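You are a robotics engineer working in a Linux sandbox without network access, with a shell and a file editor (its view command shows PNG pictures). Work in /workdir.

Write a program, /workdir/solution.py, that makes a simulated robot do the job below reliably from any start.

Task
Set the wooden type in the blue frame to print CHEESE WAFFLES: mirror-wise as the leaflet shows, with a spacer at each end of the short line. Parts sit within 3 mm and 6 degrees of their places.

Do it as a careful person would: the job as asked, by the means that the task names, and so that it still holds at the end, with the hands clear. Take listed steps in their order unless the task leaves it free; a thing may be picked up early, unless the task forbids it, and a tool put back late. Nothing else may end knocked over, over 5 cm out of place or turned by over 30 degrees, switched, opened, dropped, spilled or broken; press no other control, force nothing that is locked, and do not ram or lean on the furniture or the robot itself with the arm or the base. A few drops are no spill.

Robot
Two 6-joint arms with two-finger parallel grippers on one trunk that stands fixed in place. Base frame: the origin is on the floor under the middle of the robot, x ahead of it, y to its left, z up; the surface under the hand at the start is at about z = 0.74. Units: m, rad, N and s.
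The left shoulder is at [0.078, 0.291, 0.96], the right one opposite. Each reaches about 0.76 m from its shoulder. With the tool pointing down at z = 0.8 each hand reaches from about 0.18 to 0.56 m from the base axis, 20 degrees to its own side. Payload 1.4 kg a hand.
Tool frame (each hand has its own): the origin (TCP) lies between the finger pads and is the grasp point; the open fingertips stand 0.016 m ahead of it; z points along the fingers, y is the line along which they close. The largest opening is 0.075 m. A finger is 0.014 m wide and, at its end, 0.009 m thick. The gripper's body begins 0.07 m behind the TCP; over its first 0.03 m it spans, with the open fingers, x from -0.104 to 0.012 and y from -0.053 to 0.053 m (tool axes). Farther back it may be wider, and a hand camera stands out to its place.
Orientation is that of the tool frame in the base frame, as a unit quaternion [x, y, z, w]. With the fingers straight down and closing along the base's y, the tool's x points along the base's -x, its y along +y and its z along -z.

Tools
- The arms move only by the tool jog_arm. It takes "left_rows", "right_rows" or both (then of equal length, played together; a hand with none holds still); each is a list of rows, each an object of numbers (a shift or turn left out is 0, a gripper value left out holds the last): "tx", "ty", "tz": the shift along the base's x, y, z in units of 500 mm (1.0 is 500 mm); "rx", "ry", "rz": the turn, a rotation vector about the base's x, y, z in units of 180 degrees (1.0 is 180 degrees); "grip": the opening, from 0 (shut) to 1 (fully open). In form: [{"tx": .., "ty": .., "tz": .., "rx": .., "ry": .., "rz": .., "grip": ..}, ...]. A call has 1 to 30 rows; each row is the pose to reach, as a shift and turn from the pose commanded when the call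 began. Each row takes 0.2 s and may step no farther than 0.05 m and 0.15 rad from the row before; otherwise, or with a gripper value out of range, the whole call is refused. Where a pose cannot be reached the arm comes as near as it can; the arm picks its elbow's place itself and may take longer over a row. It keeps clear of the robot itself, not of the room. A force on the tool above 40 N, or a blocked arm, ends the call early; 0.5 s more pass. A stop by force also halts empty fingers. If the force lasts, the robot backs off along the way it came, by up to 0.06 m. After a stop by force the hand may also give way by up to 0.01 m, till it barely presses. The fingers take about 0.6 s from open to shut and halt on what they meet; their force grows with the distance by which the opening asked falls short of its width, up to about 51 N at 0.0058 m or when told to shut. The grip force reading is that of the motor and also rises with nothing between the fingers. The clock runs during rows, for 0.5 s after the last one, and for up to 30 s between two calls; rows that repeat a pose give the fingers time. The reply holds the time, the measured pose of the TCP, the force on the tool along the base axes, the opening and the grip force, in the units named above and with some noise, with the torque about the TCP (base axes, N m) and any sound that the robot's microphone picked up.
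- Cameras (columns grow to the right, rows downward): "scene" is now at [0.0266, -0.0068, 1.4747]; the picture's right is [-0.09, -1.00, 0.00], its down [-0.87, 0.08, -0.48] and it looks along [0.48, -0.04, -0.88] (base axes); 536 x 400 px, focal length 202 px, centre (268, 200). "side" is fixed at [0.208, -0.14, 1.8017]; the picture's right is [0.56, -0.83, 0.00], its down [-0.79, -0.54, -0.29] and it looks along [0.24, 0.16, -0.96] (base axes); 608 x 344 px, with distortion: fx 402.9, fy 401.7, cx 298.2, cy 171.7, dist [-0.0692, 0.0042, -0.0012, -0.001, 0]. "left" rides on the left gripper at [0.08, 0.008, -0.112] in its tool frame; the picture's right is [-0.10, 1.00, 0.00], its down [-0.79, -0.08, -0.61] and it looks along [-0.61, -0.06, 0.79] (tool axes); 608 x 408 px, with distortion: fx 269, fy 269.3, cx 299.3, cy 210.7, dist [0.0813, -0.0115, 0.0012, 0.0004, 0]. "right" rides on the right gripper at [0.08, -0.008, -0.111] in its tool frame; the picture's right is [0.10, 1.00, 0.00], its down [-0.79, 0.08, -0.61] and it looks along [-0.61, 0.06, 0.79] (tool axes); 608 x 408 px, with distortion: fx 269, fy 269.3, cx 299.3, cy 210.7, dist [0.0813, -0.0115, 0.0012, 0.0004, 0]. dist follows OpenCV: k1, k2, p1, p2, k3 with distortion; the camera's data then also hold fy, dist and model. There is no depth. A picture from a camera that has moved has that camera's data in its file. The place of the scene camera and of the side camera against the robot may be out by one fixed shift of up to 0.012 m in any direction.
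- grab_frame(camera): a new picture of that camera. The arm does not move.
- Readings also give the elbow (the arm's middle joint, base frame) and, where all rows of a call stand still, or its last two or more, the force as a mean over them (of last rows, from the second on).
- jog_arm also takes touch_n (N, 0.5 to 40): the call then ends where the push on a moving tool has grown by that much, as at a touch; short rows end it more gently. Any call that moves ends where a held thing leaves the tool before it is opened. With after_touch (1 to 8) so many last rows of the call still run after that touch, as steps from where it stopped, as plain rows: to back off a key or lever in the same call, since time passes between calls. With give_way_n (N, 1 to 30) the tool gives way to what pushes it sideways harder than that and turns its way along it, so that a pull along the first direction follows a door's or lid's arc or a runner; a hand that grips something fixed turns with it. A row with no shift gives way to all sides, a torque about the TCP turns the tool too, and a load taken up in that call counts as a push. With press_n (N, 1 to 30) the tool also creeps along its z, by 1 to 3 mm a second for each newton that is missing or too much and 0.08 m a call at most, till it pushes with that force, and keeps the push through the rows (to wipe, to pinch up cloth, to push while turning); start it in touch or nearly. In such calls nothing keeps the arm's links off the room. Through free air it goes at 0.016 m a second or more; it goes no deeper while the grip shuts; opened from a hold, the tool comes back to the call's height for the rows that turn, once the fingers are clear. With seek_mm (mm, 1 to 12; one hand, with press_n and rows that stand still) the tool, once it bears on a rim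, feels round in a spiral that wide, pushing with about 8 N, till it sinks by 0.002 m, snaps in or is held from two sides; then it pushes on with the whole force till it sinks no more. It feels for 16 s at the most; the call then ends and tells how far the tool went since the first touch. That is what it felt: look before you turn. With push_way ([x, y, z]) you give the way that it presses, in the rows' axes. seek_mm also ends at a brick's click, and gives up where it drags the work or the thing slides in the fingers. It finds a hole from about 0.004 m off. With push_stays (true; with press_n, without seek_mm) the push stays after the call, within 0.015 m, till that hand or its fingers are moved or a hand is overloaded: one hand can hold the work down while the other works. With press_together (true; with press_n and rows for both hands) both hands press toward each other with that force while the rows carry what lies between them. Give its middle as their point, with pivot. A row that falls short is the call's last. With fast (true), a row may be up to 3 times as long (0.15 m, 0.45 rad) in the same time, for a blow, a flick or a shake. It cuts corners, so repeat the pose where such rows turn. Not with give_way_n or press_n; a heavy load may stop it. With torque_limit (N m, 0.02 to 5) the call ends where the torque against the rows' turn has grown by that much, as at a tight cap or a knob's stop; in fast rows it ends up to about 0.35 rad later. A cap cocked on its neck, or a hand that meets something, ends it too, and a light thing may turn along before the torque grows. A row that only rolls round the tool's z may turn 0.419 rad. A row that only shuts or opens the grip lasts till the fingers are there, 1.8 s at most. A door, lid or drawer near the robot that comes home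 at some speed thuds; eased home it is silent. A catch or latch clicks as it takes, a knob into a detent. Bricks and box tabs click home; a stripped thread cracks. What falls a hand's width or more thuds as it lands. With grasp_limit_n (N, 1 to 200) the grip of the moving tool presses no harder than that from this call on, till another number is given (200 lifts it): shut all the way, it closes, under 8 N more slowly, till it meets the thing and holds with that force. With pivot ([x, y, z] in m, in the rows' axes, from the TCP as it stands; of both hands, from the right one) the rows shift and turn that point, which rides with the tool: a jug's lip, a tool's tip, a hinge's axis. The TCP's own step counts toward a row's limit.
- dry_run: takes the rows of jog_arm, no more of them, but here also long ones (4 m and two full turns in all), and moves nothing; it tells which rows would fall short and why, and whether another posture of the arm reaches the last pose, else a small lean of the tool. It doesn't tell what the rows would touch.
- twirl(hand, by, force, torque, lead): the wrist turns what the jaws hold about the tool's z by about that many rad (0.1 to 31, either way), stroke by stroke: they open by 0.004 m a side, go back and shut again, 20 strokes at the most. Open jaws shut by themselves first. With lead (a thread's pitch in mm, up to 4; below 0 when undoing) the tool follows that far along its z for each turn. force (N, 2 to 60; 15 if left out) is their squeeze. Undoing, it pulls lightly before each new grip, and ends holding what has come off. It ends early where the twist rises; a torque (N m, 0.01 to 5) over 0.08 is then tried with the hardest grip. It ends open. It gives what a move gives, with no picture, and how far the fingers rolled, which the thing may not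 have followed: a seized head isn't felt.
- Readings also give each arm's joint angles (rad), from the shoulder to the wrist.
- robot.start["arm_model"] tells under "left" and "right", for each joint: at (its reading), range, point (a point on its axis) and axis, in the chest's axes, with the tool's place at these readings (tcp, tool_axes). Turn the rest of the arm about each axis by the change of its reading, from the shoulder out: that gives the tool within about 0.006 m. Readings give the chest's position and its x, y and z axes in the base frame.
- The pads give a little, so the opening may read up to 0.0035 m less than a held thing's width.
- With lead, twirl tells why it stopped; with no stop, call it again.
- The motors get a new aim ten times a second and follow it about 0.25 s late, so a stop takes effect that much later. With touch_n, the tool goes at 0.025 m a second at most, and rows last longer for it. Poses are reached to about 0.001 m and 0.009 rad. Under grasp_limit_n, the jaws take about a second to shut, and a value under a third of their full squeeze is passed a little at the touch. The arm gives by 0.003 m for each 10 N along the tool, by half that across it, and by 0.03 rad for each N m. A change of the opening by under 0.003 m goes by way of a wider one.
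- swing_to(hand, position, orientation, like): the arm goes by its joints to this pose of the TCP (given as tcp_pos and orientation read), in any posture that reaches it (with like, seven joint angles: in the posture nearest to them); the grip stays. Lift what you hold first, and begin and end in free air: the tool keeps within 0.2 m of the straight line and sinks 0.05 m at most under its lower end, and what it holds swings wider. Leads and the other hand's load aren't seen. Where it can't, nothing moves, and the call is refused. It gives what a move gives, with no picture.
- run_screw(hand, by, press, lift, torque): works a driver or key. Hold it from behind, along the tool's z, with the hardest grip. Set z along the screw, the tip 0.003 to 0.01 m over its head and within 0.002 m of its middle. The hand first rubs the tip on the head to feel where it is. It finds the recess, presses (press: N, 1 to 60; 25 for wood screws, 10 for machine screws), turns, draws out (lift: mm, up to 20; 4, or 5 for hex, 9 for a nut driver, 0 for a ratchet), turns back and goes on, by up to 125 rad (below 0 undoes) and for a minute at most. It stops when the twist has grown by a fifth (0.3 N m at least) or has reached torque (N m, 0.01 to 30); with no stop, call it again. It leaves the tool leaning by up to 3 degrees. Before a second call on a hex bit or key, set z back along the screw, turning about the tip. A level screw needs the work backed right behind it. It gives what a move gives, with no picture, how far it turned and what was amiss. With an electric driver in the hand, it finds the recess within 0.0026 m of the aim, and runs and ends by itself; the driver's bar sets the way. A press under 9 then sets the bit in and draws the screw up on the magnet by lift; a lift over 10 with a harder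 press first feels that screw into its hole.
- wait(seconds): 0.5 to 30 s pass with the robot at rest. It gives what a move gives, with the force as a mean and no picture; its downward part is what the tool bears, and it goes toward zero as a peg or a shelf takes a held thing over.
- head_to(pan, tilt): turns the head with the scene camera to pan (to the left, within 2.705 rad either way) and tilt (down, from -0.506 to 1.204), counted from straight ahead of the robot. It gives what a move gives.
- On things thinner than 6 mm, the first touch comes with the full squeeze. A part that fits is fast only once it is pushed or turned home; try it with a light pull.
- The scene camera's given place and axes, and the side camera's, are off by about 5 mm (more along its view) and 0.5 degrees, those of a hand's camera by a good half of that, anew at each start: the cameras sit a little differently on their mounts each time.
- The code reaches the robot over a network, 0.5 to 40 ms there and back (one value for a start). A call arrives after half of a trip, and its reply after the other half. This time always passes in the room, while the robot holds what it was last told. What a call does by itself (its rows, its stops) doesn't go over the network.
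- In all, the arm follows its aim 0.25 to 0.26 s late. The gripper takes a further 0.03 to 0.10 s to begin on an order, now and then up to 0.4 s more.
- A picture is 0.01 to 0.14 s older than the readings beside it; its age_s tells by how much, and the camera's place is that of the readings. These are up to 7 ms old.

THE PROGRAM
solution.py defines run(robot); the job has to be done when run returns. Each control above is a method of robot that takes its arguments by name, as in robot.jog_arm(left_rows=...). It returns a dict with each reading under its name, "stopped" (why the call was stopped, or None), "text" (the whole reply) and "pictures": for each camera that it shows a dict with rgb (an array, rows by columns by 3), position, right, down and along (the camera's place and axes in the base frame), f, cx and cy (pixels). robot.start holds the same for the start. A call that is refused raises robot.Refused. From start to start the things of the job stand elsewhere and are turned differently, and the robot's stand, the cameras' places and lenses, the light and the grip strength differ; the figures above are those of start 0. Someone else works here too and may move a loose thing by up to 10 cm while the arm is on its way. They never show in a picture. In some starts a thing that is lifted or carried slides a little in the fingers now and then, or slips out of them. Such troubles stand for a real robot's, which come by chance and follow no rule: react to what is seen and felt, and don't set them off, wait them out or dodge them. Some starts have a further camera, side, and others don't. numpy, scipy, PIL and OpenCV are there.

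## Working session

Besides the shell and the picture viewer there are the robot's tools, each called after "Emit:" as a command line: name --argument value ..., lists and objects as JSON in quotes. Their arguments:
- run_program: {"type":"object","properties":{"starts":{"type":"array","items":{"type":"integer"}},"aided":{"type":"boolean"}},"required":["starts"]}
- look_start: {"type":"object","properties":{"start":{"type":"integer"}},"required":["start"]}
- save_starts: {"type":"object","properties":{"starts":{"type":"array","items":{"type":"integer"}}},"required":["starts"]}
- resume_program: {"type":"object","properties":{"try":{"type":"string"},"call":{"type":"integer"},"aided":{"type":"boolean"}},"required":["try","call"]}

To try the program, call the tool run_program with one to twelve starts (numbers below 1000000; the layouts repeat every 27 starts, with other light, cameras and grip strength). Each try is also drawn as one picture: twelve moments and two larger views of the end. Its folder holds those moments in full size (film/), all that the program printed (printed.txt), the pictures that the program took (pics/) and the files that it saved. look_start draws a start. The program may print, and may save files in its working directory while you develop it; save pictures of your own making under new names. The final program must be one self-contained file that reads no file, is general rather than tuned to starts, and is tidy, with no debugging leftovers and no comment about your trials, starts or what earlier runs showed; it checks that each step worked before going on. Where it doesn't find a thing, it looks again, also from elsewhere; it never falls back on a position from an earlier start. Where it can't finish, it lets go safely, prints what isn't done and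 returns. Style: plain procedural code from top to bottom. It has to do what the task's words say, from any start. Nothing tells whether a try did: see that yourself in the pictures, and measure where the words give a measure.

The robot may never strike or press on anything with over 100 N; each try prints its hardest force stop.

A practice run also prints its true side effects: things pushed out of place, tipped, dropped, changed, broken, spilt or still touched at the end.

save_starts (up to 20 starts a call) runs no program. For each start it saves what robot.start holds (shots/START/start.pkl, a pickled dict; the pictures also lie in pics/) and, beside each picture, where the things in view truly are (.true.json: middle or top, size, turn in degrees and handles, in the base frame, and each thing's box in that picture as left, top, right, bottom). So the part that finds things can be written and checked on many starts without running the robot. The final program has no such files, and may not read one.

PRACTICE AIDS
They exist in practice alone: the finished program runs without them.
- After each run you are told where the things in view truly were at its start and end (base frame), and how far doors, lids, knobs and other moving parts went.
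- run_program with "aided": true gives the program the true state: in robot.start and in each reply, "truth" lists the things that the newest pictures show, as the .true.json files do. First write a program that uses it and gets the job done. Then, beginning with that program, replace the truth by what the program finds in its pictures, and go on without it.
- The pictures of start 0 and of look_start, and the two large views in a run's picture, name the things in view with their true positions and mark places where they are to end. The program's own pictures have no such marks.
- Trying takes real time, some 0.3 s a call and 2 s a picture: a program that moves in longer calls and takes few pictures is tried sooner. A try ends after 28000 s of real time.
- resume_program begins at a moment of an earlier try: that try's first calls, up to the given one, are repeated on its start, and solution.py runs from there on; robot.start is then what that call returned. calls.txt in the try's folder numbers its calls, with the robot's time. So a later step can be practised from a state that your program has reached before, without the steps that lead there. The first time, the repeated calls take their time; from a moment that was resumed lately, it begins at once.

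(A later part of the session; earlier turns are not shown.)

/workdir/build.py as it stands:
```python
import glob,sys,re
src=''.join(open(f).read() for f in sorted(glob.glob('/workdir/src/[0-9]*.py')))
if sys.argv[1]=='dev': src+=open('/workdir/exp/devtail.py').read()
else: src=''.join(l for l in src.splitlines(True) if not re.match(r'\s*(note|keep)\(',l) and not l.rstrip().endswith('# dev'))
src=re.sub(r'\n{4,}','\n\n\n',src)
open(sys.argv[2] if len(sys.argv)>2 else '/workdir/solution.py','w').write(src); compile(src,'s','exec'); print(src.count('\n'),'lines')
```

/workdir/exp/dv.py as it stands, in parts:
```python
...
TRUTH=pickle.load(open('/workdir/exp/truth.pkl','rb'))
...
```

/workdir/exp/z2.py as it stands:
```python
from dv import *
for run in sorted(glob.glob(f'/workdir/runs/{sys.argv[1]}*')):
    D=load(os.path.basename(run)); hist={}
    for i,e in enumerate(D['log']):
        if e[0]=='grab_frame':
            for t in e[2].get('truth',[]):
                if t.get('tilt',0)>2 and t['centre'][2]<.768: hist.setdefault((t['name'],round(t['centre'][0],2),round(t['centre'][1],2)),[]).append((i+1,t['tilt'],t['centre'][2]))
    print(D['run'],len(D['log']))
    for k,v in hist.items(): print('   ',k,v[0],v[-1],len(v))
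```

```bash
cd /workdir && python3 build.py dev && python3 -m pyflakes solution.py; wc -l solution.py
```

```text
1633 lines
1633 solution.py
python3.13: No module named pyflakes
```

Emit:
run_program --starts '[58,59,64,91,66,69,70,76,29,52,45,63]' --aided true

```text
start 58: the program ran to its end; ended at 874 s after 479 calls; force stops 0; side effects: none; picture: runs/017_start58/film.png
truly, at the start (base frame, m): type frame middle [0.425, -0.01, 0.751], turned 12.0 degrees; letter c block middle [0.383, -0.353, 0.752], turned 87.0 degrees; letter h block middle [0.533, -0.121, 0.752], turned 90.0 degrees; letter e block middle [0.516, 0.358, 0.752], turned 19.0 degrees; letter e block middle [0.378, -0.203, 0.757], turned 98.0 degrees; letter s block middle [0.387, -0.256, 0.757], turned 42.0 degrees; letter e block middle [0.515, 0.102, 0.752], turned -60.0 degrees; letter w block middle [0.349, 0.214, 0.757], turned 165.0 degrees; letter a block middle [0.405, 0.225, 0.757], turned 86.0 degrees; letter f block middle [0.62, -0.31, 0.752], turned 164.0 degrees; letter f block middle [0.319, 0.379, 0.752], turned -179.0 degrees; letter l block middle [0.343, -0.426, 0.752], turned 142.0 degrees; letter e block middle [0.464, 0.099, 0.752], turned 53.0 degrees; letter s block middle [0.463, -0.23, 0.757], turned 22.0 degrees; metal spacer middle [0.283, -0.009, 0.75], turned -169.0 degrees; metal spacer middle [0.666, 0.327, 0.75], turned -95.0 degrees
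truly, at the end (base frame, m): type frame middle [0.425, -0.01, 0.751], turned 12.0 degrees; letter c block middle [0.376, -0.048, 0.764], turned -168.0 degrees; letter h block middle [0.397, -0.043, 0.764], turned -168.0 degrees; letter e block middle [0.483, -0.025, 0.764], turned -169.0 degrees; letter e block middle [0.419, -0.039, 0.764], turned -168.0 degrees; letter s block middle [0.483, 0.03, 0.764], turned 12.0 degrees; letter e block middle [0.461, 0.025, 0.764], turned -168.0 degrees; letter w block middle [0.354, 0.003, 0.764], turned -168.0 degrees; letter a block middle [0.375, 0.007, 0.764], turned -168.0 degrees; letter f block middle [0.418, 0.016, 0.764], turned -168.0 degrees; letter f block middle [0.397, 0.012, 0.764], turned -168.0 degrees; letter l block middle [0.44, 0.021, 0.764], turned -168.0 degrees; letter e block middle [0.44, -0.034, 0.764], turned -169.0 degrees; letter s block middle [0.462, -0.03, 0.764], turned 11.0 degrees; metal spacer middle [0.359, -0.051, 0.762], turned -168.0 degrees; metal spacer middle [0.5, -0.021, 0.762], turned -169.0 degrees
Both lines are set.

start 59: the program ran to its end; ended at 973 s after 537 calls; force stops 0; side effects: none; picture: runs/017_start59/film.png
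truly, at the start (base frame, m): type frame middle [0.317, 0.001, 0.751], turned -55.0 degrees; letter c block middle [0.497, -0.07, 0.752], turned 66.0 degrees; letter h block middle [0.505, -0.156, 0.752], turned 1.0 degrees; letter e block middle [0.494, 0.088, 0.752], turned -8.0 degrees; letter e block middle [0.217, -0.256, 0.752], turned -97.0 degrees; letter s block middle [0.314, -0.261, 0.757], turned -168.0 degrees; letter e block middle [0.469, 0.028, 0.752], turned -174.0 degrees; letter w block middle [0.212, 0.205, 0.752], turned 10.0 degrees; letter a block middle [0.477, 0.216, 0.752], turned 85.0 degrees; letter f block middle [0.401, -0.262, 0.757], turned -142.0 degrees; letter f block middle [0.357, 0.388, 0.752], turned -66.0 degrees; letter l block middle [0.353, -0.175, 0.757], turned -68.0 degrees; letter e block middle [0.248, 0.364, 0.752], turned 157.0 degrees; letter s block middle [0.523, -0.289, 0.752], turned -152.0 degrees; metal spacer middle [0.279, -0.19, 0.755], turned 35.0 degrees; metal spacer middle [0.512, 0.36, 0.75], turned 129.0 degrees
truly, at the end (base frame, m): type frame middle [0.317, 0.001, 0.751], turned -55.0 degrees; letter c block middle [0.371, -0.03, 0.764], turned -55.0 degrees; letter h block middle [0.358, -0.012, 0.764], turned -55.0 degrees; letter e block middle [0.346, 0.006, 0.764], turned -56.0 degrees; letter e block middle [0.271, 0.021, 0.764], turned -55.0 degrees; letter s block middle [0.321, 0.043, 0.764], turned -56.0 degrees; letter e block middle [0.334, 0.024, 0.764], turned -56.0 degrees; letter w block middle [0.333, -0.07, 0.764], turned -55.0 degrees; letter a block middle [0.321, -0.051, 0.764], turned -55.0 degrees; letter f block middle [0.295, -0.015, 0.764], turned -55.0 degrees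; letter f block middle [0.308, -0.033, 0.764], turned -55.0 degrees; letter l block middle [0.283, 0.003, 0.764], turned -55.0 degrees; letter e block middle [0.309, 0.061, 0.764], turned -56.0 degrees; letter s block middle [0.258, 0.039, 0.764], turned -55.0 degrees; metal spacer middle [0.299, 0.074, 0.762], turned 124.0 degrees; metal spacer middle [0.381, -0.043, 0.762], turned 125.0 degrees
Both lines are set.

start 64: the program ran to its end; ended at 1019 s after 573 calls; force stops 0; side effects: none; picture: runs/017_start64/film.png
truly, at the start (base frame, m): type frame middle [0.447, -0.089, 0.751], turned -97.0 degrees; letter c block middle [0.59, -0.493, 0.752], turned 120.0 degrees; letter h block middle [0.359, -0.466, 0.752], turned 157.0 degrees; letter e block middle [0.549, -0.181, 0.752], turned -177.0 degrees; letter e block middle [0.559, -0.028, 0.752], turned 169.0 degrees; letter s block middle [0.445, -0.373, 0.757], turned 143.0 degrees; letter e block middle [0.407, 0.274, 0.752], turned 160.0 degrees; letter w block middle [0.702, 0.023, 0.752], turned 117.0 degrees; letter a block middle [0.622, 0.098, 0.752], turned -68.0 degrees; letter f block middle [0.591, -0.251, 0.752], turned -30.0 degrees; letter f block middle [0.34, 0.011, 0.752], turned 149.0 degrees; letter l block middle [0.434, -0.285, 0.757], turned 134.0 degrees; letter e block middle [0.416, 0.147, 0.757], turned -163.0 degrees; letter s block middle [0.586, -0.101, 0.752], turned 114.0 degrees; metal spacer middle [0.331, -0.153, 0.75], turned 77.0 degrees; metal spacer middle [0.469, 0.133, 0.755], turned -5.0 degrees
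truly, at the end (base frame, m): type frame middle [0.447, -0.089, 0.751], turned -97.0 degrees; letter c block middle [0.468, -0.147, 0.764], turned -97.0 degrees; letter h block middle [0.47, -0.126, 0.764], turned -97.0 degrees; letter e block middle [0.472, -0.104, 0.764], turned -97.0 degrees; letter e block middle [0.425, -0.043, 0.764], turned -97.0 degrees; letter s block middle [0.478, -0.06, 0.764], turned -97.0 degrees; letter e block middle [0.481, -0.038, 0.764], turned -97.0 degrees; letter w block middle [0.412, -0.152, 0.764], turned -97.0 degrees; letter a block middle [0.415, -0.13, 0.764], turned -97.0 degrees; letter f block middle [0.42, -0.087, 0.764], turned -97.0 degrees; letter f block middle [0.418, -0.108, 0.764], turned -97.0 degrees; letter l block middle [0.423, -0.065, 0.764], turned -97.0 degrees; letter e block middle [0.475, -0.082, 0.764], turned -97.0 degrees; letter s block middle [0.428, -0.021, 0.764], turned 83.0 degrees; metal spacer middle [0.465, -0.164, 0.762], turned 83.0 degrees; metal spacer middle [0.482, -0.022, 0.762], turned -98.0 degrees
Both lines are set.

start 91: the program ran to its end; ended at 1128 s after 627 calls; force stops 0; side effects: none; picture: runs/017_start91/film.png
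truly, at the start (base frame, m): type frame middle [0.447, -0.089, 0.751], turned -97.0 degrees; letter c block middle [0.59, -0.493, 0.752], turned 120.0 degrees; letter h block middle [0.359, -0.466, 0.752], turned 157.0 degrees; letter e block middle [0.549, -0.181, 0.752], turned -177.0 degrees; letter e block middle [0.559, -0.028, 0.752], turned 169.0 degrees; letter s block middle [0.445, -0.373, 0.757], turned 143.0 degrees; letter e block middle [0.407, 0.274, 0.752], turned 160.0 degrees; letter w block middle [0.702, 0.023, 0.752], turned 117.0 degrees; letter a block middle [0.622, 0.098, 0.752], turned -68.0 degrees; letter f block middle [0.591, -0.251, 0.752], turned -30.0 degrees; letter f block middle [0.34, 0.011, 0.752], turned 149.0 degrees; letter l block middle [0.434, -0.285, 0.757], turned 134.0 degrees; letter e block middle [0.416, 0.147, 0.757], turned -163.0 degrees; letter s block middle [0.586, -0.101, 0.752], turned 114.0 degrees; metal spacer middle [0.331, -0.153, 0.75], turned 77.0 degrees; metal spacer middle [0.469, 0.133, 0.755], turned -5.0 degrees
truly, at the end (base frame, m): type frame middle [0.447, -0.089, 0.751], turned -97.0 degrees; letter c block middle [0.468, -0.148, 0.764], turned -97.0 degrees; letter h block middle [0.47, -0.126, 0.764], turned -97.0 degrees; letter e block middle [0.473, -0.104, 0.764], turned -97.0 degrees; letter e block middle [0.426, -0.043, 0.764], turned -97.0 degrees; letter s block middle [0.478, -0.06, 0.764], turned -97.0 degrees; letter e block middle [0.48, -0.038, 0.764], turned -97.0 degrees; letter w block middle [0.413, -0.152, 0.764], turned -97.0 degrees; letter a block middle [0.415, -0.13, 0.764], turned -97.0 degrees; letter f block middle [0.421, -0.087, 0.764], turned -97.0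 degrees; letter f block middle [0.417, -0.108, 0.764], turned -97.0 degrees; letter l block middle [0.423, -0.065, 0.764], turned -97.0 degrees; letter e block middle [0.475, -0.082, 0.764], turned -97.0 degrees; letter s block middle [0.428, -0.021, 0.764], turned -97.0 degrees; metal spacer middle [0.465, -0.164, 0.762], turned 83.0 degrees; metal spacer middle [0.482, -0.022, 0.762], turned -97.0 degrees
Both lines are set.

start 66: the program ran to its end; ended at 1292 s after 674 calls; force stops 0; side effects: none; picture: runs/017_start66/film.png
truly, at the start (base frame, m): type frame middle [0.505, 0.029, 0.751], turned -102.0 degrees; letter c block middle [0.666, -0.355, 0.752], turned -58.0 degrees; letter h block middle [0.503, -0.2, 0.757], turned -158.0 degrees; letter e block middle [0.369, 0.236, 0.752], turned -26.0 degrees; letter e block middle [0.618, -0.004, 0.752], turned 164.0 degrees; letter s block middle [0.533, -0.279, 0.757], turned 164.0 degrees; letter e block middle [0.438, 0.234, 0.757], turned -69.0 degrees; letter w block middle [0.383, -0.001, 0.752], turned 99.0 degrees; letter a block middle [0.647, 0.064, 0.752], turned -143.0 degrees; letter f block middle [0.634, -0.213, 0.752], turned -149.0 degrees; letter f block middle [0.382, 0.097, 0.752], turned 5.0 degrees; letter l block middle [0.501, -0.404, 0.752], turned -74.0 degrees; letter e block middle [0.618, -0.069, 0.752], turned 127.0 degrees; letter s block middle [0.526, -0.113, 0.752], turned 89.0 degrees; metal spacer middle [0.445, -0.213, 0.755], turned -127.0 degrees; metal spacer middle [0.562, 0.223, 0.755], turned 22.0 degrees
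truly, at the end (base frame, m): type frame middle [0.505, 0.029, 0.751], turned -102.0 degrees; letter c block middle [0.52, -0.031, 0.764], turned -102.0 degrees; letter h block middle [0.525, -0.01, 0.764], turned -101.0 degrees; letter e block middle [0.533, 0.034, 0.764], turned -101.0 degrees; letter e block middle [0.543, 0.077, 0.764], turned -101.0 degrees; letter s block middle [0.491, 0.098, 0.764], turned 78.0 degrees; letter e block middle [0.529, 0.012, 0.764], turned -101.0 degrees; letter w block middle [0.465, -0.031, 0.764], turned -102.0 degrees; letter a block middle [0.47, -0.009, 0.764], turned -102.0 degrees; letter f block middle [0.478, 0.034, 0.764], turned -102.0 degrees; letter f block middle [0.474, 0.012, 0.764], turned -102.0 degrees; letter l block middle [0.483, 0.055, 0.764], turned -102.0 degrees; letter e block middle [0.487, 0.077, 0.764], turned -102.0 degrees; letter s block middle [0.538, 0.055, 0.764], turned 79.0 degrees; metal spacer middle [0.517, -0.047, 0.762], turned -102.0 degrees; metal spacer middle [0.546, 0.093, 0.762], turned -101.0 degrees
Both lines are set.

start 69: the program ran to its end; ended at 1717 s after 926 calls; force stops 0; side effects: none; picture: runs/017_start69/film.png
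truly, at the start (base frame, m): type frame middle [0.51, -0.112, 0.751], turned -93.0 degrees; letter c block middle [0.48, -0.244, 0.752], turned 20.0 degrees; letter h block middle [0.586, -0.255, 0.752], turned -39.0 degrees; letter e block middle [0.451, 0.137, 0.757], turned -177.0 degrees; letter e block middle [0.461, -0.317, 0.757], turned 32.0 degrees; letter s block middle [0.662, -0.081, 0.752], turned -45.0 degrees; letter e block middle [0.669, -0.16, 0.752], turned 169.0 degrees; letter w block middle [0.491, 0.083, 0.757], turned -66.0 degrees; letter a block middle [0.436, 0.053, 0.757], turned 4.0 degrees; letter f block middle [0.609, -0.158, 0.752], turned -93.0 degrees; letter f block middle [0.376, -0.044, 0.752], turned -154.0 degrees; letter l block middle [0.45, -0.39, 0.757], turned 114.0 degrees; letter e block middle [0.45, 0.227, 0.752], turned 61.0 degrees; letter s block middle [0.708, -0.484, 0.752], turned 176.0 degrees; metal spacer middle [0.403, -0.243, 0.75], turned -107.0 degrees; metal spacer middle [0.55, 0.24, 0.75], turned -83.0 degrees
truly, at the end (base frame, m): type frame middle [0.51, -0.112, 0.751], turned -93.0 degrees; letter c block middle [0.535, -0.169, 0.764], turned -93.0 degrees; letter h block middle [0.536, -0.147, 0.764], turned 87.0 degrees; letter e block middle [0.538, -0.103, 0.764], turned -93.0 degrees; letter e block middle [0.537, -0.125, 0.764], turned -93.0 degrees; letter s block middle [0.539, -0.082, 0.764], turned -93.0 degrees; letter e block middle [0.669, -0.16, 0.752], turned 169.0 degrees; letter w block middle [0.48, -0.178, 0.764], turned -93.0 degrees; letter a block middle [0.439, -0.229, 0.752], turned 92.0 degrees; letter f block middle [0.609, -0.158, 0.752], turned -93.0 degrees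; letter f block middle [0.506, -0.364, 0.757], turned 107.0 degrees; letter l block middle [0.45, -0.39, 0.757], turned 114.0 degrees; letter e block middle [0.54, -0.06, 0.764], turned -93.0 degrees; letter s block middle [0.708, -0.484, 0.752], turned 176.0 degrees; metal spacer middle [0.534, -0.186, 0.762], turned -93.0 degrees; metal spacer middle [0.541, -0.043, 0.762], turned -93.0 degrees
Not set, or not seen to sit right: A (place 2 of WAFFLES), F (place 3 of WAFFLES), F (place 4 of WAFFLES), L (place 5 of WAFFLES), E (place 6 of WAFFLES), S (place 7 of WAFFLES)

start 70: the program ran to its end; ended at 809 s after 439 calls; force stops 0; side effects: none; picture: runs/017_start70/film.png
truly, at the start (base frame, m): type frame middle [0.322, -0.088, 0.751], turned 30.0 degrees; letter c block middle [0.288, -0.224, 0.752], turned 93.0 degrees; letter h block middle [0.367, -0.285, 0.757], turned -7.0 degrees; letter e block middle [0.311, 0.139, 0.757], turned -130.0 degrees; letter e block middle [0.223, -0.405, 0.752], turned -44.0 degrees; letter s block middle [0.492, -0.214, 0.752], turned 172.0 degrees; letter e block middle [0.331, 0.303, 0.752], turned -45.0 degrees; letter w block middle [0.533, 0.204, 0.752], turned -115.0 degrees; letter a block middle [0.464, -0.042, 0.752], turned 95.0 degrees; letter f block middle [0.413, -0.475, 0.752], turned 154.0 degrees; letter f block middle [0.509, 0.067, 0.752], turned 176.0 degrees; letter l block middle [0.298, -0.496, 0.752], turned -98.0 degrees; letter e block middle [0.486, -0.138, 0.752], turned 14.0 degrees; letter s block middle [0.321, -0.384, 0.757], turned 112.0 degrees; metal spacer middle [0.224, -0.309, 0.75], turned -73.0 degrees; metal spacer middle [0.508, 0.138, 0.75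], turned 125.0 degrees
truly, at the end (base frame, m): type frame middle [0.322, -0.088, 0.751], turned 30.0 degrees; letter c block middle [0.287, -0.139, 0.764], turned -150.0 degrees; letter h block middle [0.306, -0.128, 0.764], turned 30.0 degrees; letter e block middle [0.344, -0.106, 0.764], turned -150.0 degrees; letter e block middle [0.223, -0.405, 0.752], turned -44.0 degrees; letter s block middle [0.492, -0.214, 0.752], turned 172.0 degrees; letter e block middle [0.325, -0.117, 0.764], turned -150.0 degrees; letter w block middle [0.533, 0.204, 0.752], turned -115.0 degrees; letter a block middle [0.464, -0.042, 0.752], turned 95.0 degrees; letter f block middle [0.413, -0.475, 0.752], turned 154.0 degrees; letter f block middle [0.509, 0.067, 0.752], turned 176.0 degrees; letter l block middle [0.298, -0.496, 0.752], turned -98.0 degrees; letter e block middle [0.382, -0.084, 0.764], turned -149.0 degrees; letter s block middle [0.363, -0.095, 0.764], turned -150.0 degrees; metal spacer middle [0.209, -0.319, 0.745], turned -40.0 degrees; metal spacer middle [0.273, -0.148, 0.762], turned -150.0 degrees
Not set, or not seen to sit right: spacer (place 8 of CHEESE), W (place 1 of WAFFLES), A (place 2 of WAFFLES), F (place 3 of WAFFLES), F (place 4 of WAFFLES), L (place 5 of WAFFLES), E (place 6 of WAFFLES), S (place 7 of WAFFLES)

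start 76: the program ran to its end; ended at 1036 s after 557 calls; force stops 0; side effects: none; picture: runs/017_start76/film.png
truly, at the start (base frame, m): type frame middle [0.503, -0.127, 0.751], turned -67.0 degrees; letter c block middle [0.485, -0.487, 0.752], turned -174.0 degrees; letter h block middle [0.658, -0.318, 0.752], turned -159.0 degrees; letter e block middle [0.37, -0.017, 0.752], turned -114.0 degrees; letter e block middle [0.424, -0.512, 0.752], turned -120.0 degrees; letter s block middle [0.537, -0.366, 0.757], turned -20.0 degrees; letter e block middle [0.534, 0.288, 0.752], turned -126.0 degrees; letter w block middle [0.655, -0.118, 0.752], turned -43.0 degrees; letter a block middle [0.627, -0.025, 0.752], turned 82.0 degrees; letter f block middle [0.371, -0.308, 0.752], turned -38.0 degrees; letter f block middle [0.499, 0.339, 0.752], turned 137.0 degrees; letter l block middle [0.63, -0.186, 0.752], turned 20.0 degrees; letter e block middle [0.364, 0.161, 0.752], turned 157.0 degrees; letter s block middle [0.45, -0.392, 0.757], turned 81.0 degrees; metal spacer middle [0.494, -0.312, 0.755], turned 61.0 degrees; metal spacer middle [0.666, 0.25, 0.75], turned 3.0 degrees
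truly, at the end (base frame, m): type frame middle [0.503, -0.127, 0.751], turned -66.0 degrees; letter c block middle [0.55, -0.168, 0.764], turned -66.0 degrees; letter h block middle [0.541, -0.148, 0.764], turned -66.0 degrees; letter e block middle [0.533, -0.127, 0.764], turned -66.0 degrees; letter e block middle [0.524, -0.107, 0.764], turned -66.0 degrees; letter s block middle [0.452, -0.079, 0.764], turned -66.0 degrees; letter e block middle [0.461, -0.098, 0.764], turned -66.0 degrees; letter w block middle [0.505, -0.199, 0.764], turned -66.0 degrees; letter a block middle [0.496, -0.179, 0.764], turned -66.0 degrees; letter f block middle [0.488, -0.159, 0.764], turned -66.0 degrees; letter f block middle [0.479, -0.139, 0.764], turned -66.0 degrees; letter l block middle [0.47, -0.119, 0.764], turned -66.0 degrees; letter e block middle [0.506, -0.067, 0.764], turned -66.0 degrees; letter s block middle [0.515, -0.087, 0.764], turned -66.0 degrees; metal spacer middle [0.556, -0.183, 0.762], turned 114.0 degrees; metal spacer middle [0.5, -0.051, 0.762], turned -66.0 degrees
Both lines are set.

start 29: the program ran to its end; ended at 1010 s after 539 calls; force stops 0; side effects: none; picture: runs/017_start29/film.png
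truly, at the start (base frame, m): type frame middle [0.329, -0.045, 0.751], turned -92.0 degrees; letter c block middle [0.317, -0.439, 0.752], turned -30.0 degrees; letter h block middle [0.441, -0.046, 0.752], turned -69.0 degrees; letter e block middle [0.279, 0.361, 0.752], turned -118.0 degrees; letter e block middle [0.427, -0.313, 0.757], turned 128.0 degrees; letter s block middle [0.226, -0.19, 0.752], turned -37.0 degrees; letter e block middle [0.491, 0.228, 0.752], turned 173.0 degrees; letter w block middle [0.319, 0.169, 0.757], turned -35.0 degrees; letter a block middle [0.484, 0.056, 0.752], turned -154.0 degrees; letter f block middle [0.254, -0.459, 0.752], turned -21.0 degrees; letter f block middle [0.221, -0.039, 0.752], turned 123.0 degrees; letter l block middle [0.434, -0.135, 0.752], turned -127.0 degrees; letter e block middle [0.49, 0.142, 0.752], turned 29.0 degrees; letter s block middle [0.219, -0.257, 0.752], turned -43.0 degrees; metal spacer middle [0.244, -0.137, 0.75], turned 15.0 degrees; metal spacer middle [0.339, 0.332, 0.75], turned -89.0 degrees
truly, at the end (base frame, m): type frame middle [0.329, -0.045, 0.751], turned -92.0 degrees; letter c block middle [0.354, -0.102, 0.764], turned -92.0 degrees; letter h block middle [0.355, -0.08, 0.764], turned 88.0 degrees; letter e block middle [0.358, 0.008, 0.764], turned -93.0 degrees; letter e block middle [0.356, -0.058, 0.764], turned -92.0 degrees; letter s block middle [0.357, -0.014, 0.764], turned -93.0 degrees; letter e block middle [0.304, -0.001, 0.764], turned -92.0 degrees; letter w block middle [0.3, -0.111, 0.764], turned -92.0 degrees; letter a block middle [0.301, -0.089, 0.764], turned -92.0 degrees; letter f block middle [0.301, -0.067, 0.764], turned -92.0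 degrees; letter f block middle [0.303, -0.045, 0.764], turned -92.0 degrees; letter l block middle [0.303, -0.023, 0.764], turned -92.0 degrees; letter e block middle [0.357, -0.036, 0.764], turned -93.0 degrees; letter s block middle [0.305, 0.021, 0.764], turned -92.0 degrees; metal spacer middle [0.359, 0.026, 0.762], turned 86.0 degrees; metal spacer middle [0.354, -0.118, 0.762], turned 88.0 degrees
Both lines are set.

start 52: the program ran to its end; ended at 1049 s after 561 calls; force stops 0; side effects: none; picture: runs/017_start52/film.png
truly, at the start (base frame, m): type frame middle [0.338, -0.15, 0.751], turned -90.0 degrees; letter c block middle [0.59, -0.366, 0.752], turned -114.0 degrees; letter h block middle [0.219, -0.227, 0.752], turned 169.0 degrees; letter e block middle [0.519, 0.15, 0.752], turned -179.0 degrees; letter e block middle [0.36, -0.383, 0.757], turned -145.0 degrees; letter s block middle [0.274, -0.273, 0.752], turned -75.0 degrees; letter e block middle [0.524, 0.094, 0.752], turned 113.0 degrees; letter w block middle [0.305, 0.259, 0.752], turned 46.0 degrees; letter a block middle [0.454, -0.091, 0.752], turned -31.0 degrees; letter f block middle [0.577, -0.418, 0.752], turned 166.0 degrees; letter f block middle [0.444, -0.234, 0.752], turned -135.0 degrees; letter l block middle [0.22, -0.082, 0.752], turned -155.0 degrees; letter e block middle [0.238, -0.033, 0.752], turned -74.0 degrees; letter s block middle [0.496, -0.261, 0.752], turned -79.0 degrees; metal spacer middle [0.228, -0.273, 0.75], turned -39.0 degrees; metal spacer middle [0.52, 0.044, 0.75], turned 142.0 degrees
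truly, at the end (base frame, m): type frame middle [0.338, -0.15, 0.751], turned -90.0 degrees; letter c block middle [0.365, -0.206, 0.764], turned -90.0 degrees; letter h block middle [0.365, -0.184, 0.764], turned -90.0 degrees; letter e block middle [0.365, -0.14, 0.764], turned -90.0 degrees; letter e block middle [0.365, -0.162, 0.764], turned -90.0 degrees; letter s block middle [0.311, -0.085, 0.764], turned -90.0 degrees; letter e block middle [0.365, -0.096, 0.764], turned -90.0 degrees; letter w block middle [0.311, -0.217, 0.764], turned -90.0 degrees; letter a block middle [0.311, -0.195, 0.764], turned -90.0 degrees; letter f block middle [0.311, -0.151, 0.764], turned -90.0 degrees; letter f block middle [0.311, -0.173, 0.764], turned -90.0 degrees; letter l block middle [0.311, -0.129, 0.764], turned -90.0 degrees; letter e block middle [0.311, -0.107, 0.764], turned -90.0 degrees; letter s block middle [0.365, -0.118, 0.764], turned 90.0 degrees; metal spacer middle [0.365, -0.08, 0.762], turned -90.0 degrees; metal spacer middle [0.365, -0.223, 0.762], turned 90.0 degrees
Both lines are set.

start 45: the program ran to its end; ended at 1020 s after 544 calls; force stops 0; side effects: none; picture: runs/017_start45/film.png
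truly, at the start (base frame, m): type frame middle [0.338, 0.05, 0.751], turned -90.0 degrees; letter c block middle [0.437, 0.014, 0.752], turned 161.0 degrees; letter h block middle [0.273, -0.349, 0.752], turned -28.0 degrees; letter e block middle [0.504, 0.137, 0.752], turned 60.0 degrees; letter e block middle [0.442, 0.122, 0.752], turned 162.0 degrees; letter s block middle [0.496, -0.083, 0.752], turned -154.0 degrees; letter e block middle [0.343, 0.23, 0.757], turned -23.0 degrees; letter w block middle [0.533, 0.215, 0.752], turned -76.0 degrees; letter a block middle [0.245, 0.099, 0.752], turned -94.0 degrees; letter f block middle [0.238, -0.003, 0.752], turned 178.0 degrees; letter f block middle [0.38, 0.28, 0.757], turned 136.0 degrees; letter l block middle [0.492, -0.146, 0.752], turned -104.0 degrees; letter e block middle [0.308, 0.174, 0.752], turned 70.0 degrees; letter s block middle [0.355, -0.357, 0.752], turned 16.0 degrees; metal spacer middle [0.215, -0.124, 0.75], turned 64.0 degrees; metal spacer middle [0.367, 0.421, 0.75], turned -175.0 degrees
truly, at the end (base frame, m): type frame middle [0.338, 0.05, 0.751], turned -90.0 degrees; letter c block middle [0.365, -0.006, 0.764], turned -90.0 degrees; letter h block middle [0.365, 0.016, 0.764], turned -90.0 degrees; letter e block middle [0.365, 0.06, 0.764], turned -90.0 degrees; letter e block middle [0.365, 0.104, 0.764], turned -90.0 degrees; letter s block middle [0.311, 0.115, 0.764], turned -90.0 degrees; letter e block middle [0.365, 0.038, 0.764], turned -90.0 degrees; letter w block middle [0.311, -0.017, 0.764], turned -90.0 degrees; letter a block middle [0.311, 0.005, 0.764], turned -90.0 degrees; letter f block middle [0.311, 0.049, 0.764], turned -90.0 degrees; letter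 f block middle [0.311, 0.027, 0.764], turned -90.0 degrees; letter l block middle [0.311, 0.071, 0.764], turned -90.0 degrees; letter e block middle [0.311, 0.093, 0.764], turned -90.0 degrees; letter s block middle [0.365, 0.082, 0.764], turned 90.0 degrees; metal spacer middle [0.365, 0.122, 0.762], turned -92.0 degrees; metal spacer middle [0.365, -0.023, 0.762], turned 90.0 degrees
Both lines are set.

start 63: the program ran to its end; ended at 1072 s after 562 calls; force stops 0; side effects: none; picture: runs/017_start63/film.png
truly, at the start (base frame, m): type frame middle [0.486, -0.059, 0.751], turned -87.0 degrees; letter c block middle [0.642, -0.007, 0.752], turned -135.0 degrees; letter h block middle [0.612, -0.456, 0.752], turned -178.0 degrees; letter e block middle [0.395, -0.059, 0.752], turned 179.0 degrees; letter e block middle [0.39, -0.161, 0.752], turned -32.0 degrees; letter s block middle [0.57, -0.416, 0.752], turned 79.0 degrees; letter e block middle [0.455, 0.34, 0.752], turned 133.0 degrees; letter w block middle [0.385, 0.021, 0.752], turned 117.0 degrees; letter a block middle [0.666, 0.111, 0.752], turned -6.0 degrees; letter f block middle [0.51, -0.226, 0.757], turned -35.0 degrees; letter f block middle [0.564, 0.325, 0.752], turned -129.0 degrees; letter l block middle [0.608, -0.116, 0.752], turned -10.0 degrees; letter e block middle [0.381, 0.209, 0.752], turned -178.0 degrees; letter s block middle [0.518, -0.282, 0.757], turned -21.0 degrees; metal spacer middle [0.449, -0.273, 0.755], turned -156.0 degrees; metal spacer middle [0.675, 0.217, 0.75], turned -82.0 degrees
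truly, at the end (base frame, m): type frame middle [0.486, -0.059, 0.751], turned -87.0 degrees; letter c block middle [0.515, -0.114, 0.764], turned -87.0 degrees; letter h block middle [0.514, -0.092, 0.764], turned -88.0 degrees; letter e block middle [0.513, -0.07, 0.764], turned -88.0 degrees; letter e block middle [0.512, -0.048, 0.764], turned -88.0 degrees; letter s block middle [0.456, 0.004, 0.764], turned -87.0 degrees; letter e block middle [0.457, -0.018, 0.764], turned -87.0 degrees; letter w block middle [0.462, -0.128, 0.764], turned -87.0 degrees; letter a block middle [0.461, -0.106, 0.764], turned -87.0 degrees; letter f block middle [0.46, -0.084, 0.764], turned -87.0 degrees; letter f block middle [0.459, -0.062, 0.764], turned -87.0 degrees; letter l block middle [0.458, -0.04, 0.764], turned -87.0 degrees; letter e block middle [0.51, -0.004, 0.764], turned -88.0 degrees; letter s block middle [0.511, -0.026, 0.764], turned 92.0 degrees; metal spacer middle [0.516, -0.131, 0.762], turned 93.0 degrees; metal spacer middle [0.509, 0.012, 0.762], turned 92.0 degrees
Both lines are set.
```

```bash
cd /workdir/exp && python3 -c "
from dv import *
print([ (s,[t['yaw'] for t in TRUTH[s] if 'frame' in t['name']][0]) for s in range(27)])"; ls ../runs/017_start58/film; python3 sm.py 017 -b | cut -c1-200; python3 z2.py 017
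```

```text
[(0, 95.0), (1, -91.0), (2, -92.0), (3, -89.0), (4, 12.0), (5, -55.0), (6, -126.0), (7, -90.0), (8, -90.0), (9, -87.0), (10, -97.0), (11, -86.0), (12, -102.0), (13, -91.0), (14, -92.0), (15, -93.0), (16, 30.0), (17, 82.0), (18, -90.0), (19, -89.0), (20, 95.0), (21, -91.0), (22, -66.0), (23, -90.0), (24, -151.0), (25, -90.0), (26, -90.0)]
00_0s.png
01_36s.png
02_68s.png
03_111s.png
04_155s.png
05_221s.png
06_274s.png
07_381s.png
08_533s.png
09_699s.png
10_779s.png
11_874s.png
29:295 _l 24 w-1 dz -2 bias  3.1 -1.6  4.9 | z 5 -11 -12 -5 -5 19 | y -3 -3 -2 -1 -2 -2 | x -0 -2 -2 0 -0 -5 | OUT
66:290 El 17 w-1 dz -3 bias -0.6 -1.3  0.9 | z 5 -8 -8 -10 -10 -1 -3 20 | y -6 -2 -1 1 -2 -11 -10 -10 | x -5 -5 -5 -6 -5 3 2 -0 | OUT
69:427 Fr  1 w-1 dz -1 bias -2.2 -1.9  4.0 | z 7 -7 -5 22 | y -3 -1 6 0 | x -5 -4 -3 -5 | OUT
76:257 Er  0 w-1 dz -2 bias -0.3 -1.0  2.7 | z 4 -9 -8 -13 -12 -9 -13 | y -5 -3 -1 1 -2 -3 -2 | x -4 -4 -4 -4 -4 4 3 | END -0.4 t6
91:349 _l 24 w-1 dz -2 bias -2.3  0.2  0.5 | z 7 -10 -9 -7 -6 20 | y -3 -2 -1 2 -0 -2 | x 4 2 3 3 2 1 | OUT
91:358 _l 24 w-1 dz -2 bias -1.7  0.2 -0.1 | z 9 -9 -9 -5 -6 17 | y -7 -3 -1 1 -1 -1 | x 5 1 2 3 3 0 | OUT
185 attempts 6 bad; bias mean [ 0.43 -0.28  0.49] std [1.66 0.68 1.67]
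017_start29 539
017_start45 544
017_start52 561
017_start58 479
017_start59 537
017_start63 562
    ('letter e block', 0.51, -0.07) (217, 6, 0.765) (228, 6, 0.765) 3
017_start64 573
017_start66 674
017_start69 926
017_start70 439
    ('metal spacer', 0.21, -0.32) (289, 90, 0.745) (438, 90, 0.745) 58
017_start76 557
    ('letter e block', 0.51, -0.07) (261, 6, 0.765) (291, 6, 0.765) 5
017_start91 627
```

View /workdir/runs/017_start58/film.png

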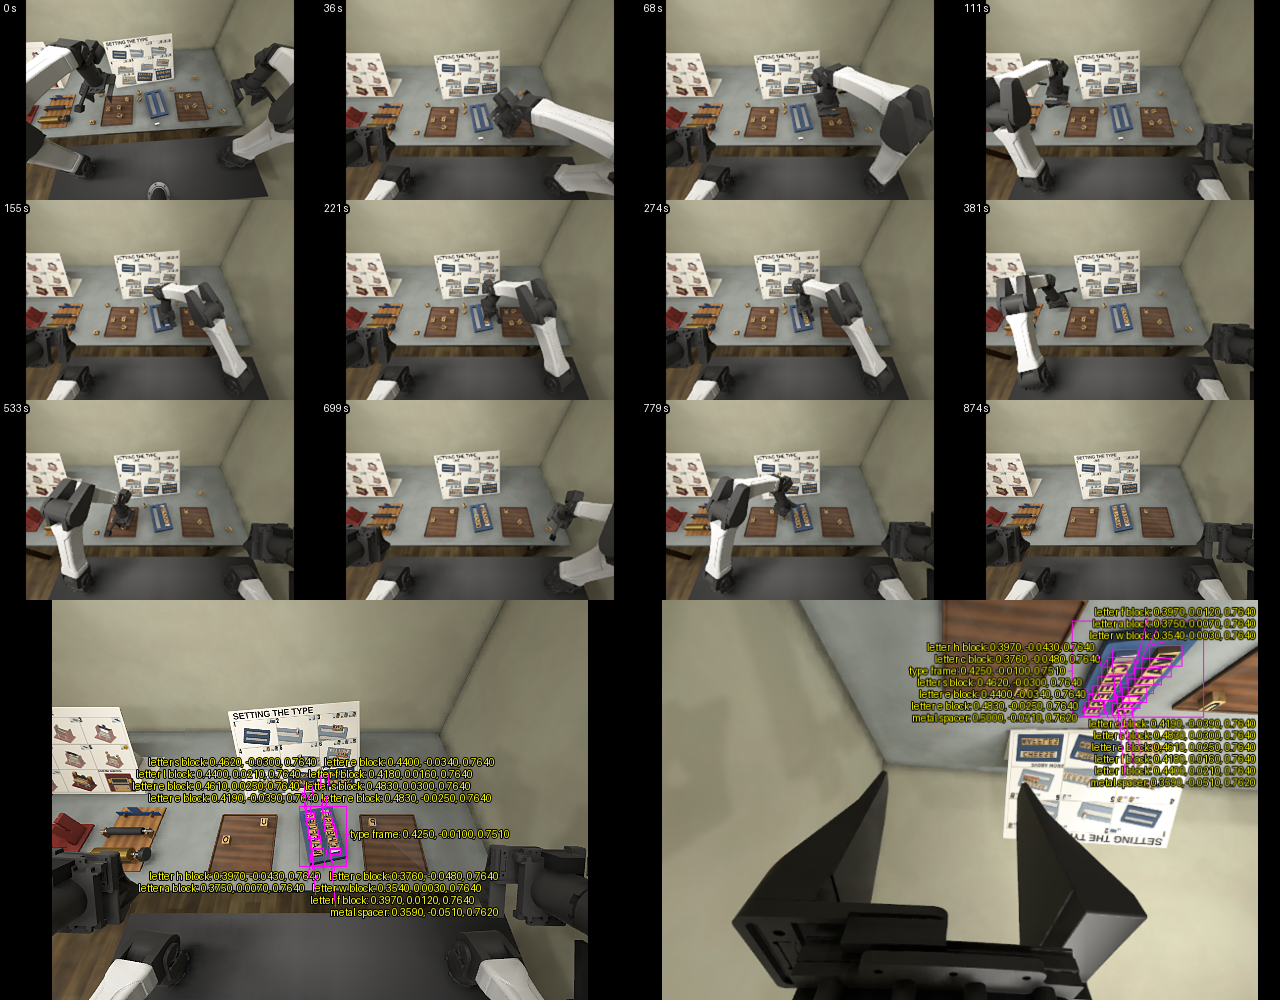

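```bash
cd /workdir; ls runs | tail -30
```

```text
015_start13
015_start17
015_start24
015_start5
015_start8
015_start9
016_start108
016_start31
016_start32
016_start35
016_start36
016_start37
016_start39
016_start42
016_start43
016_start44
016_start49
016_start51
017_start29
017_start45
017_start52
017_start58
017_start59
017_start63
017_start64
017_start66
017_start69
017_start70
017_start76
017_start91
```

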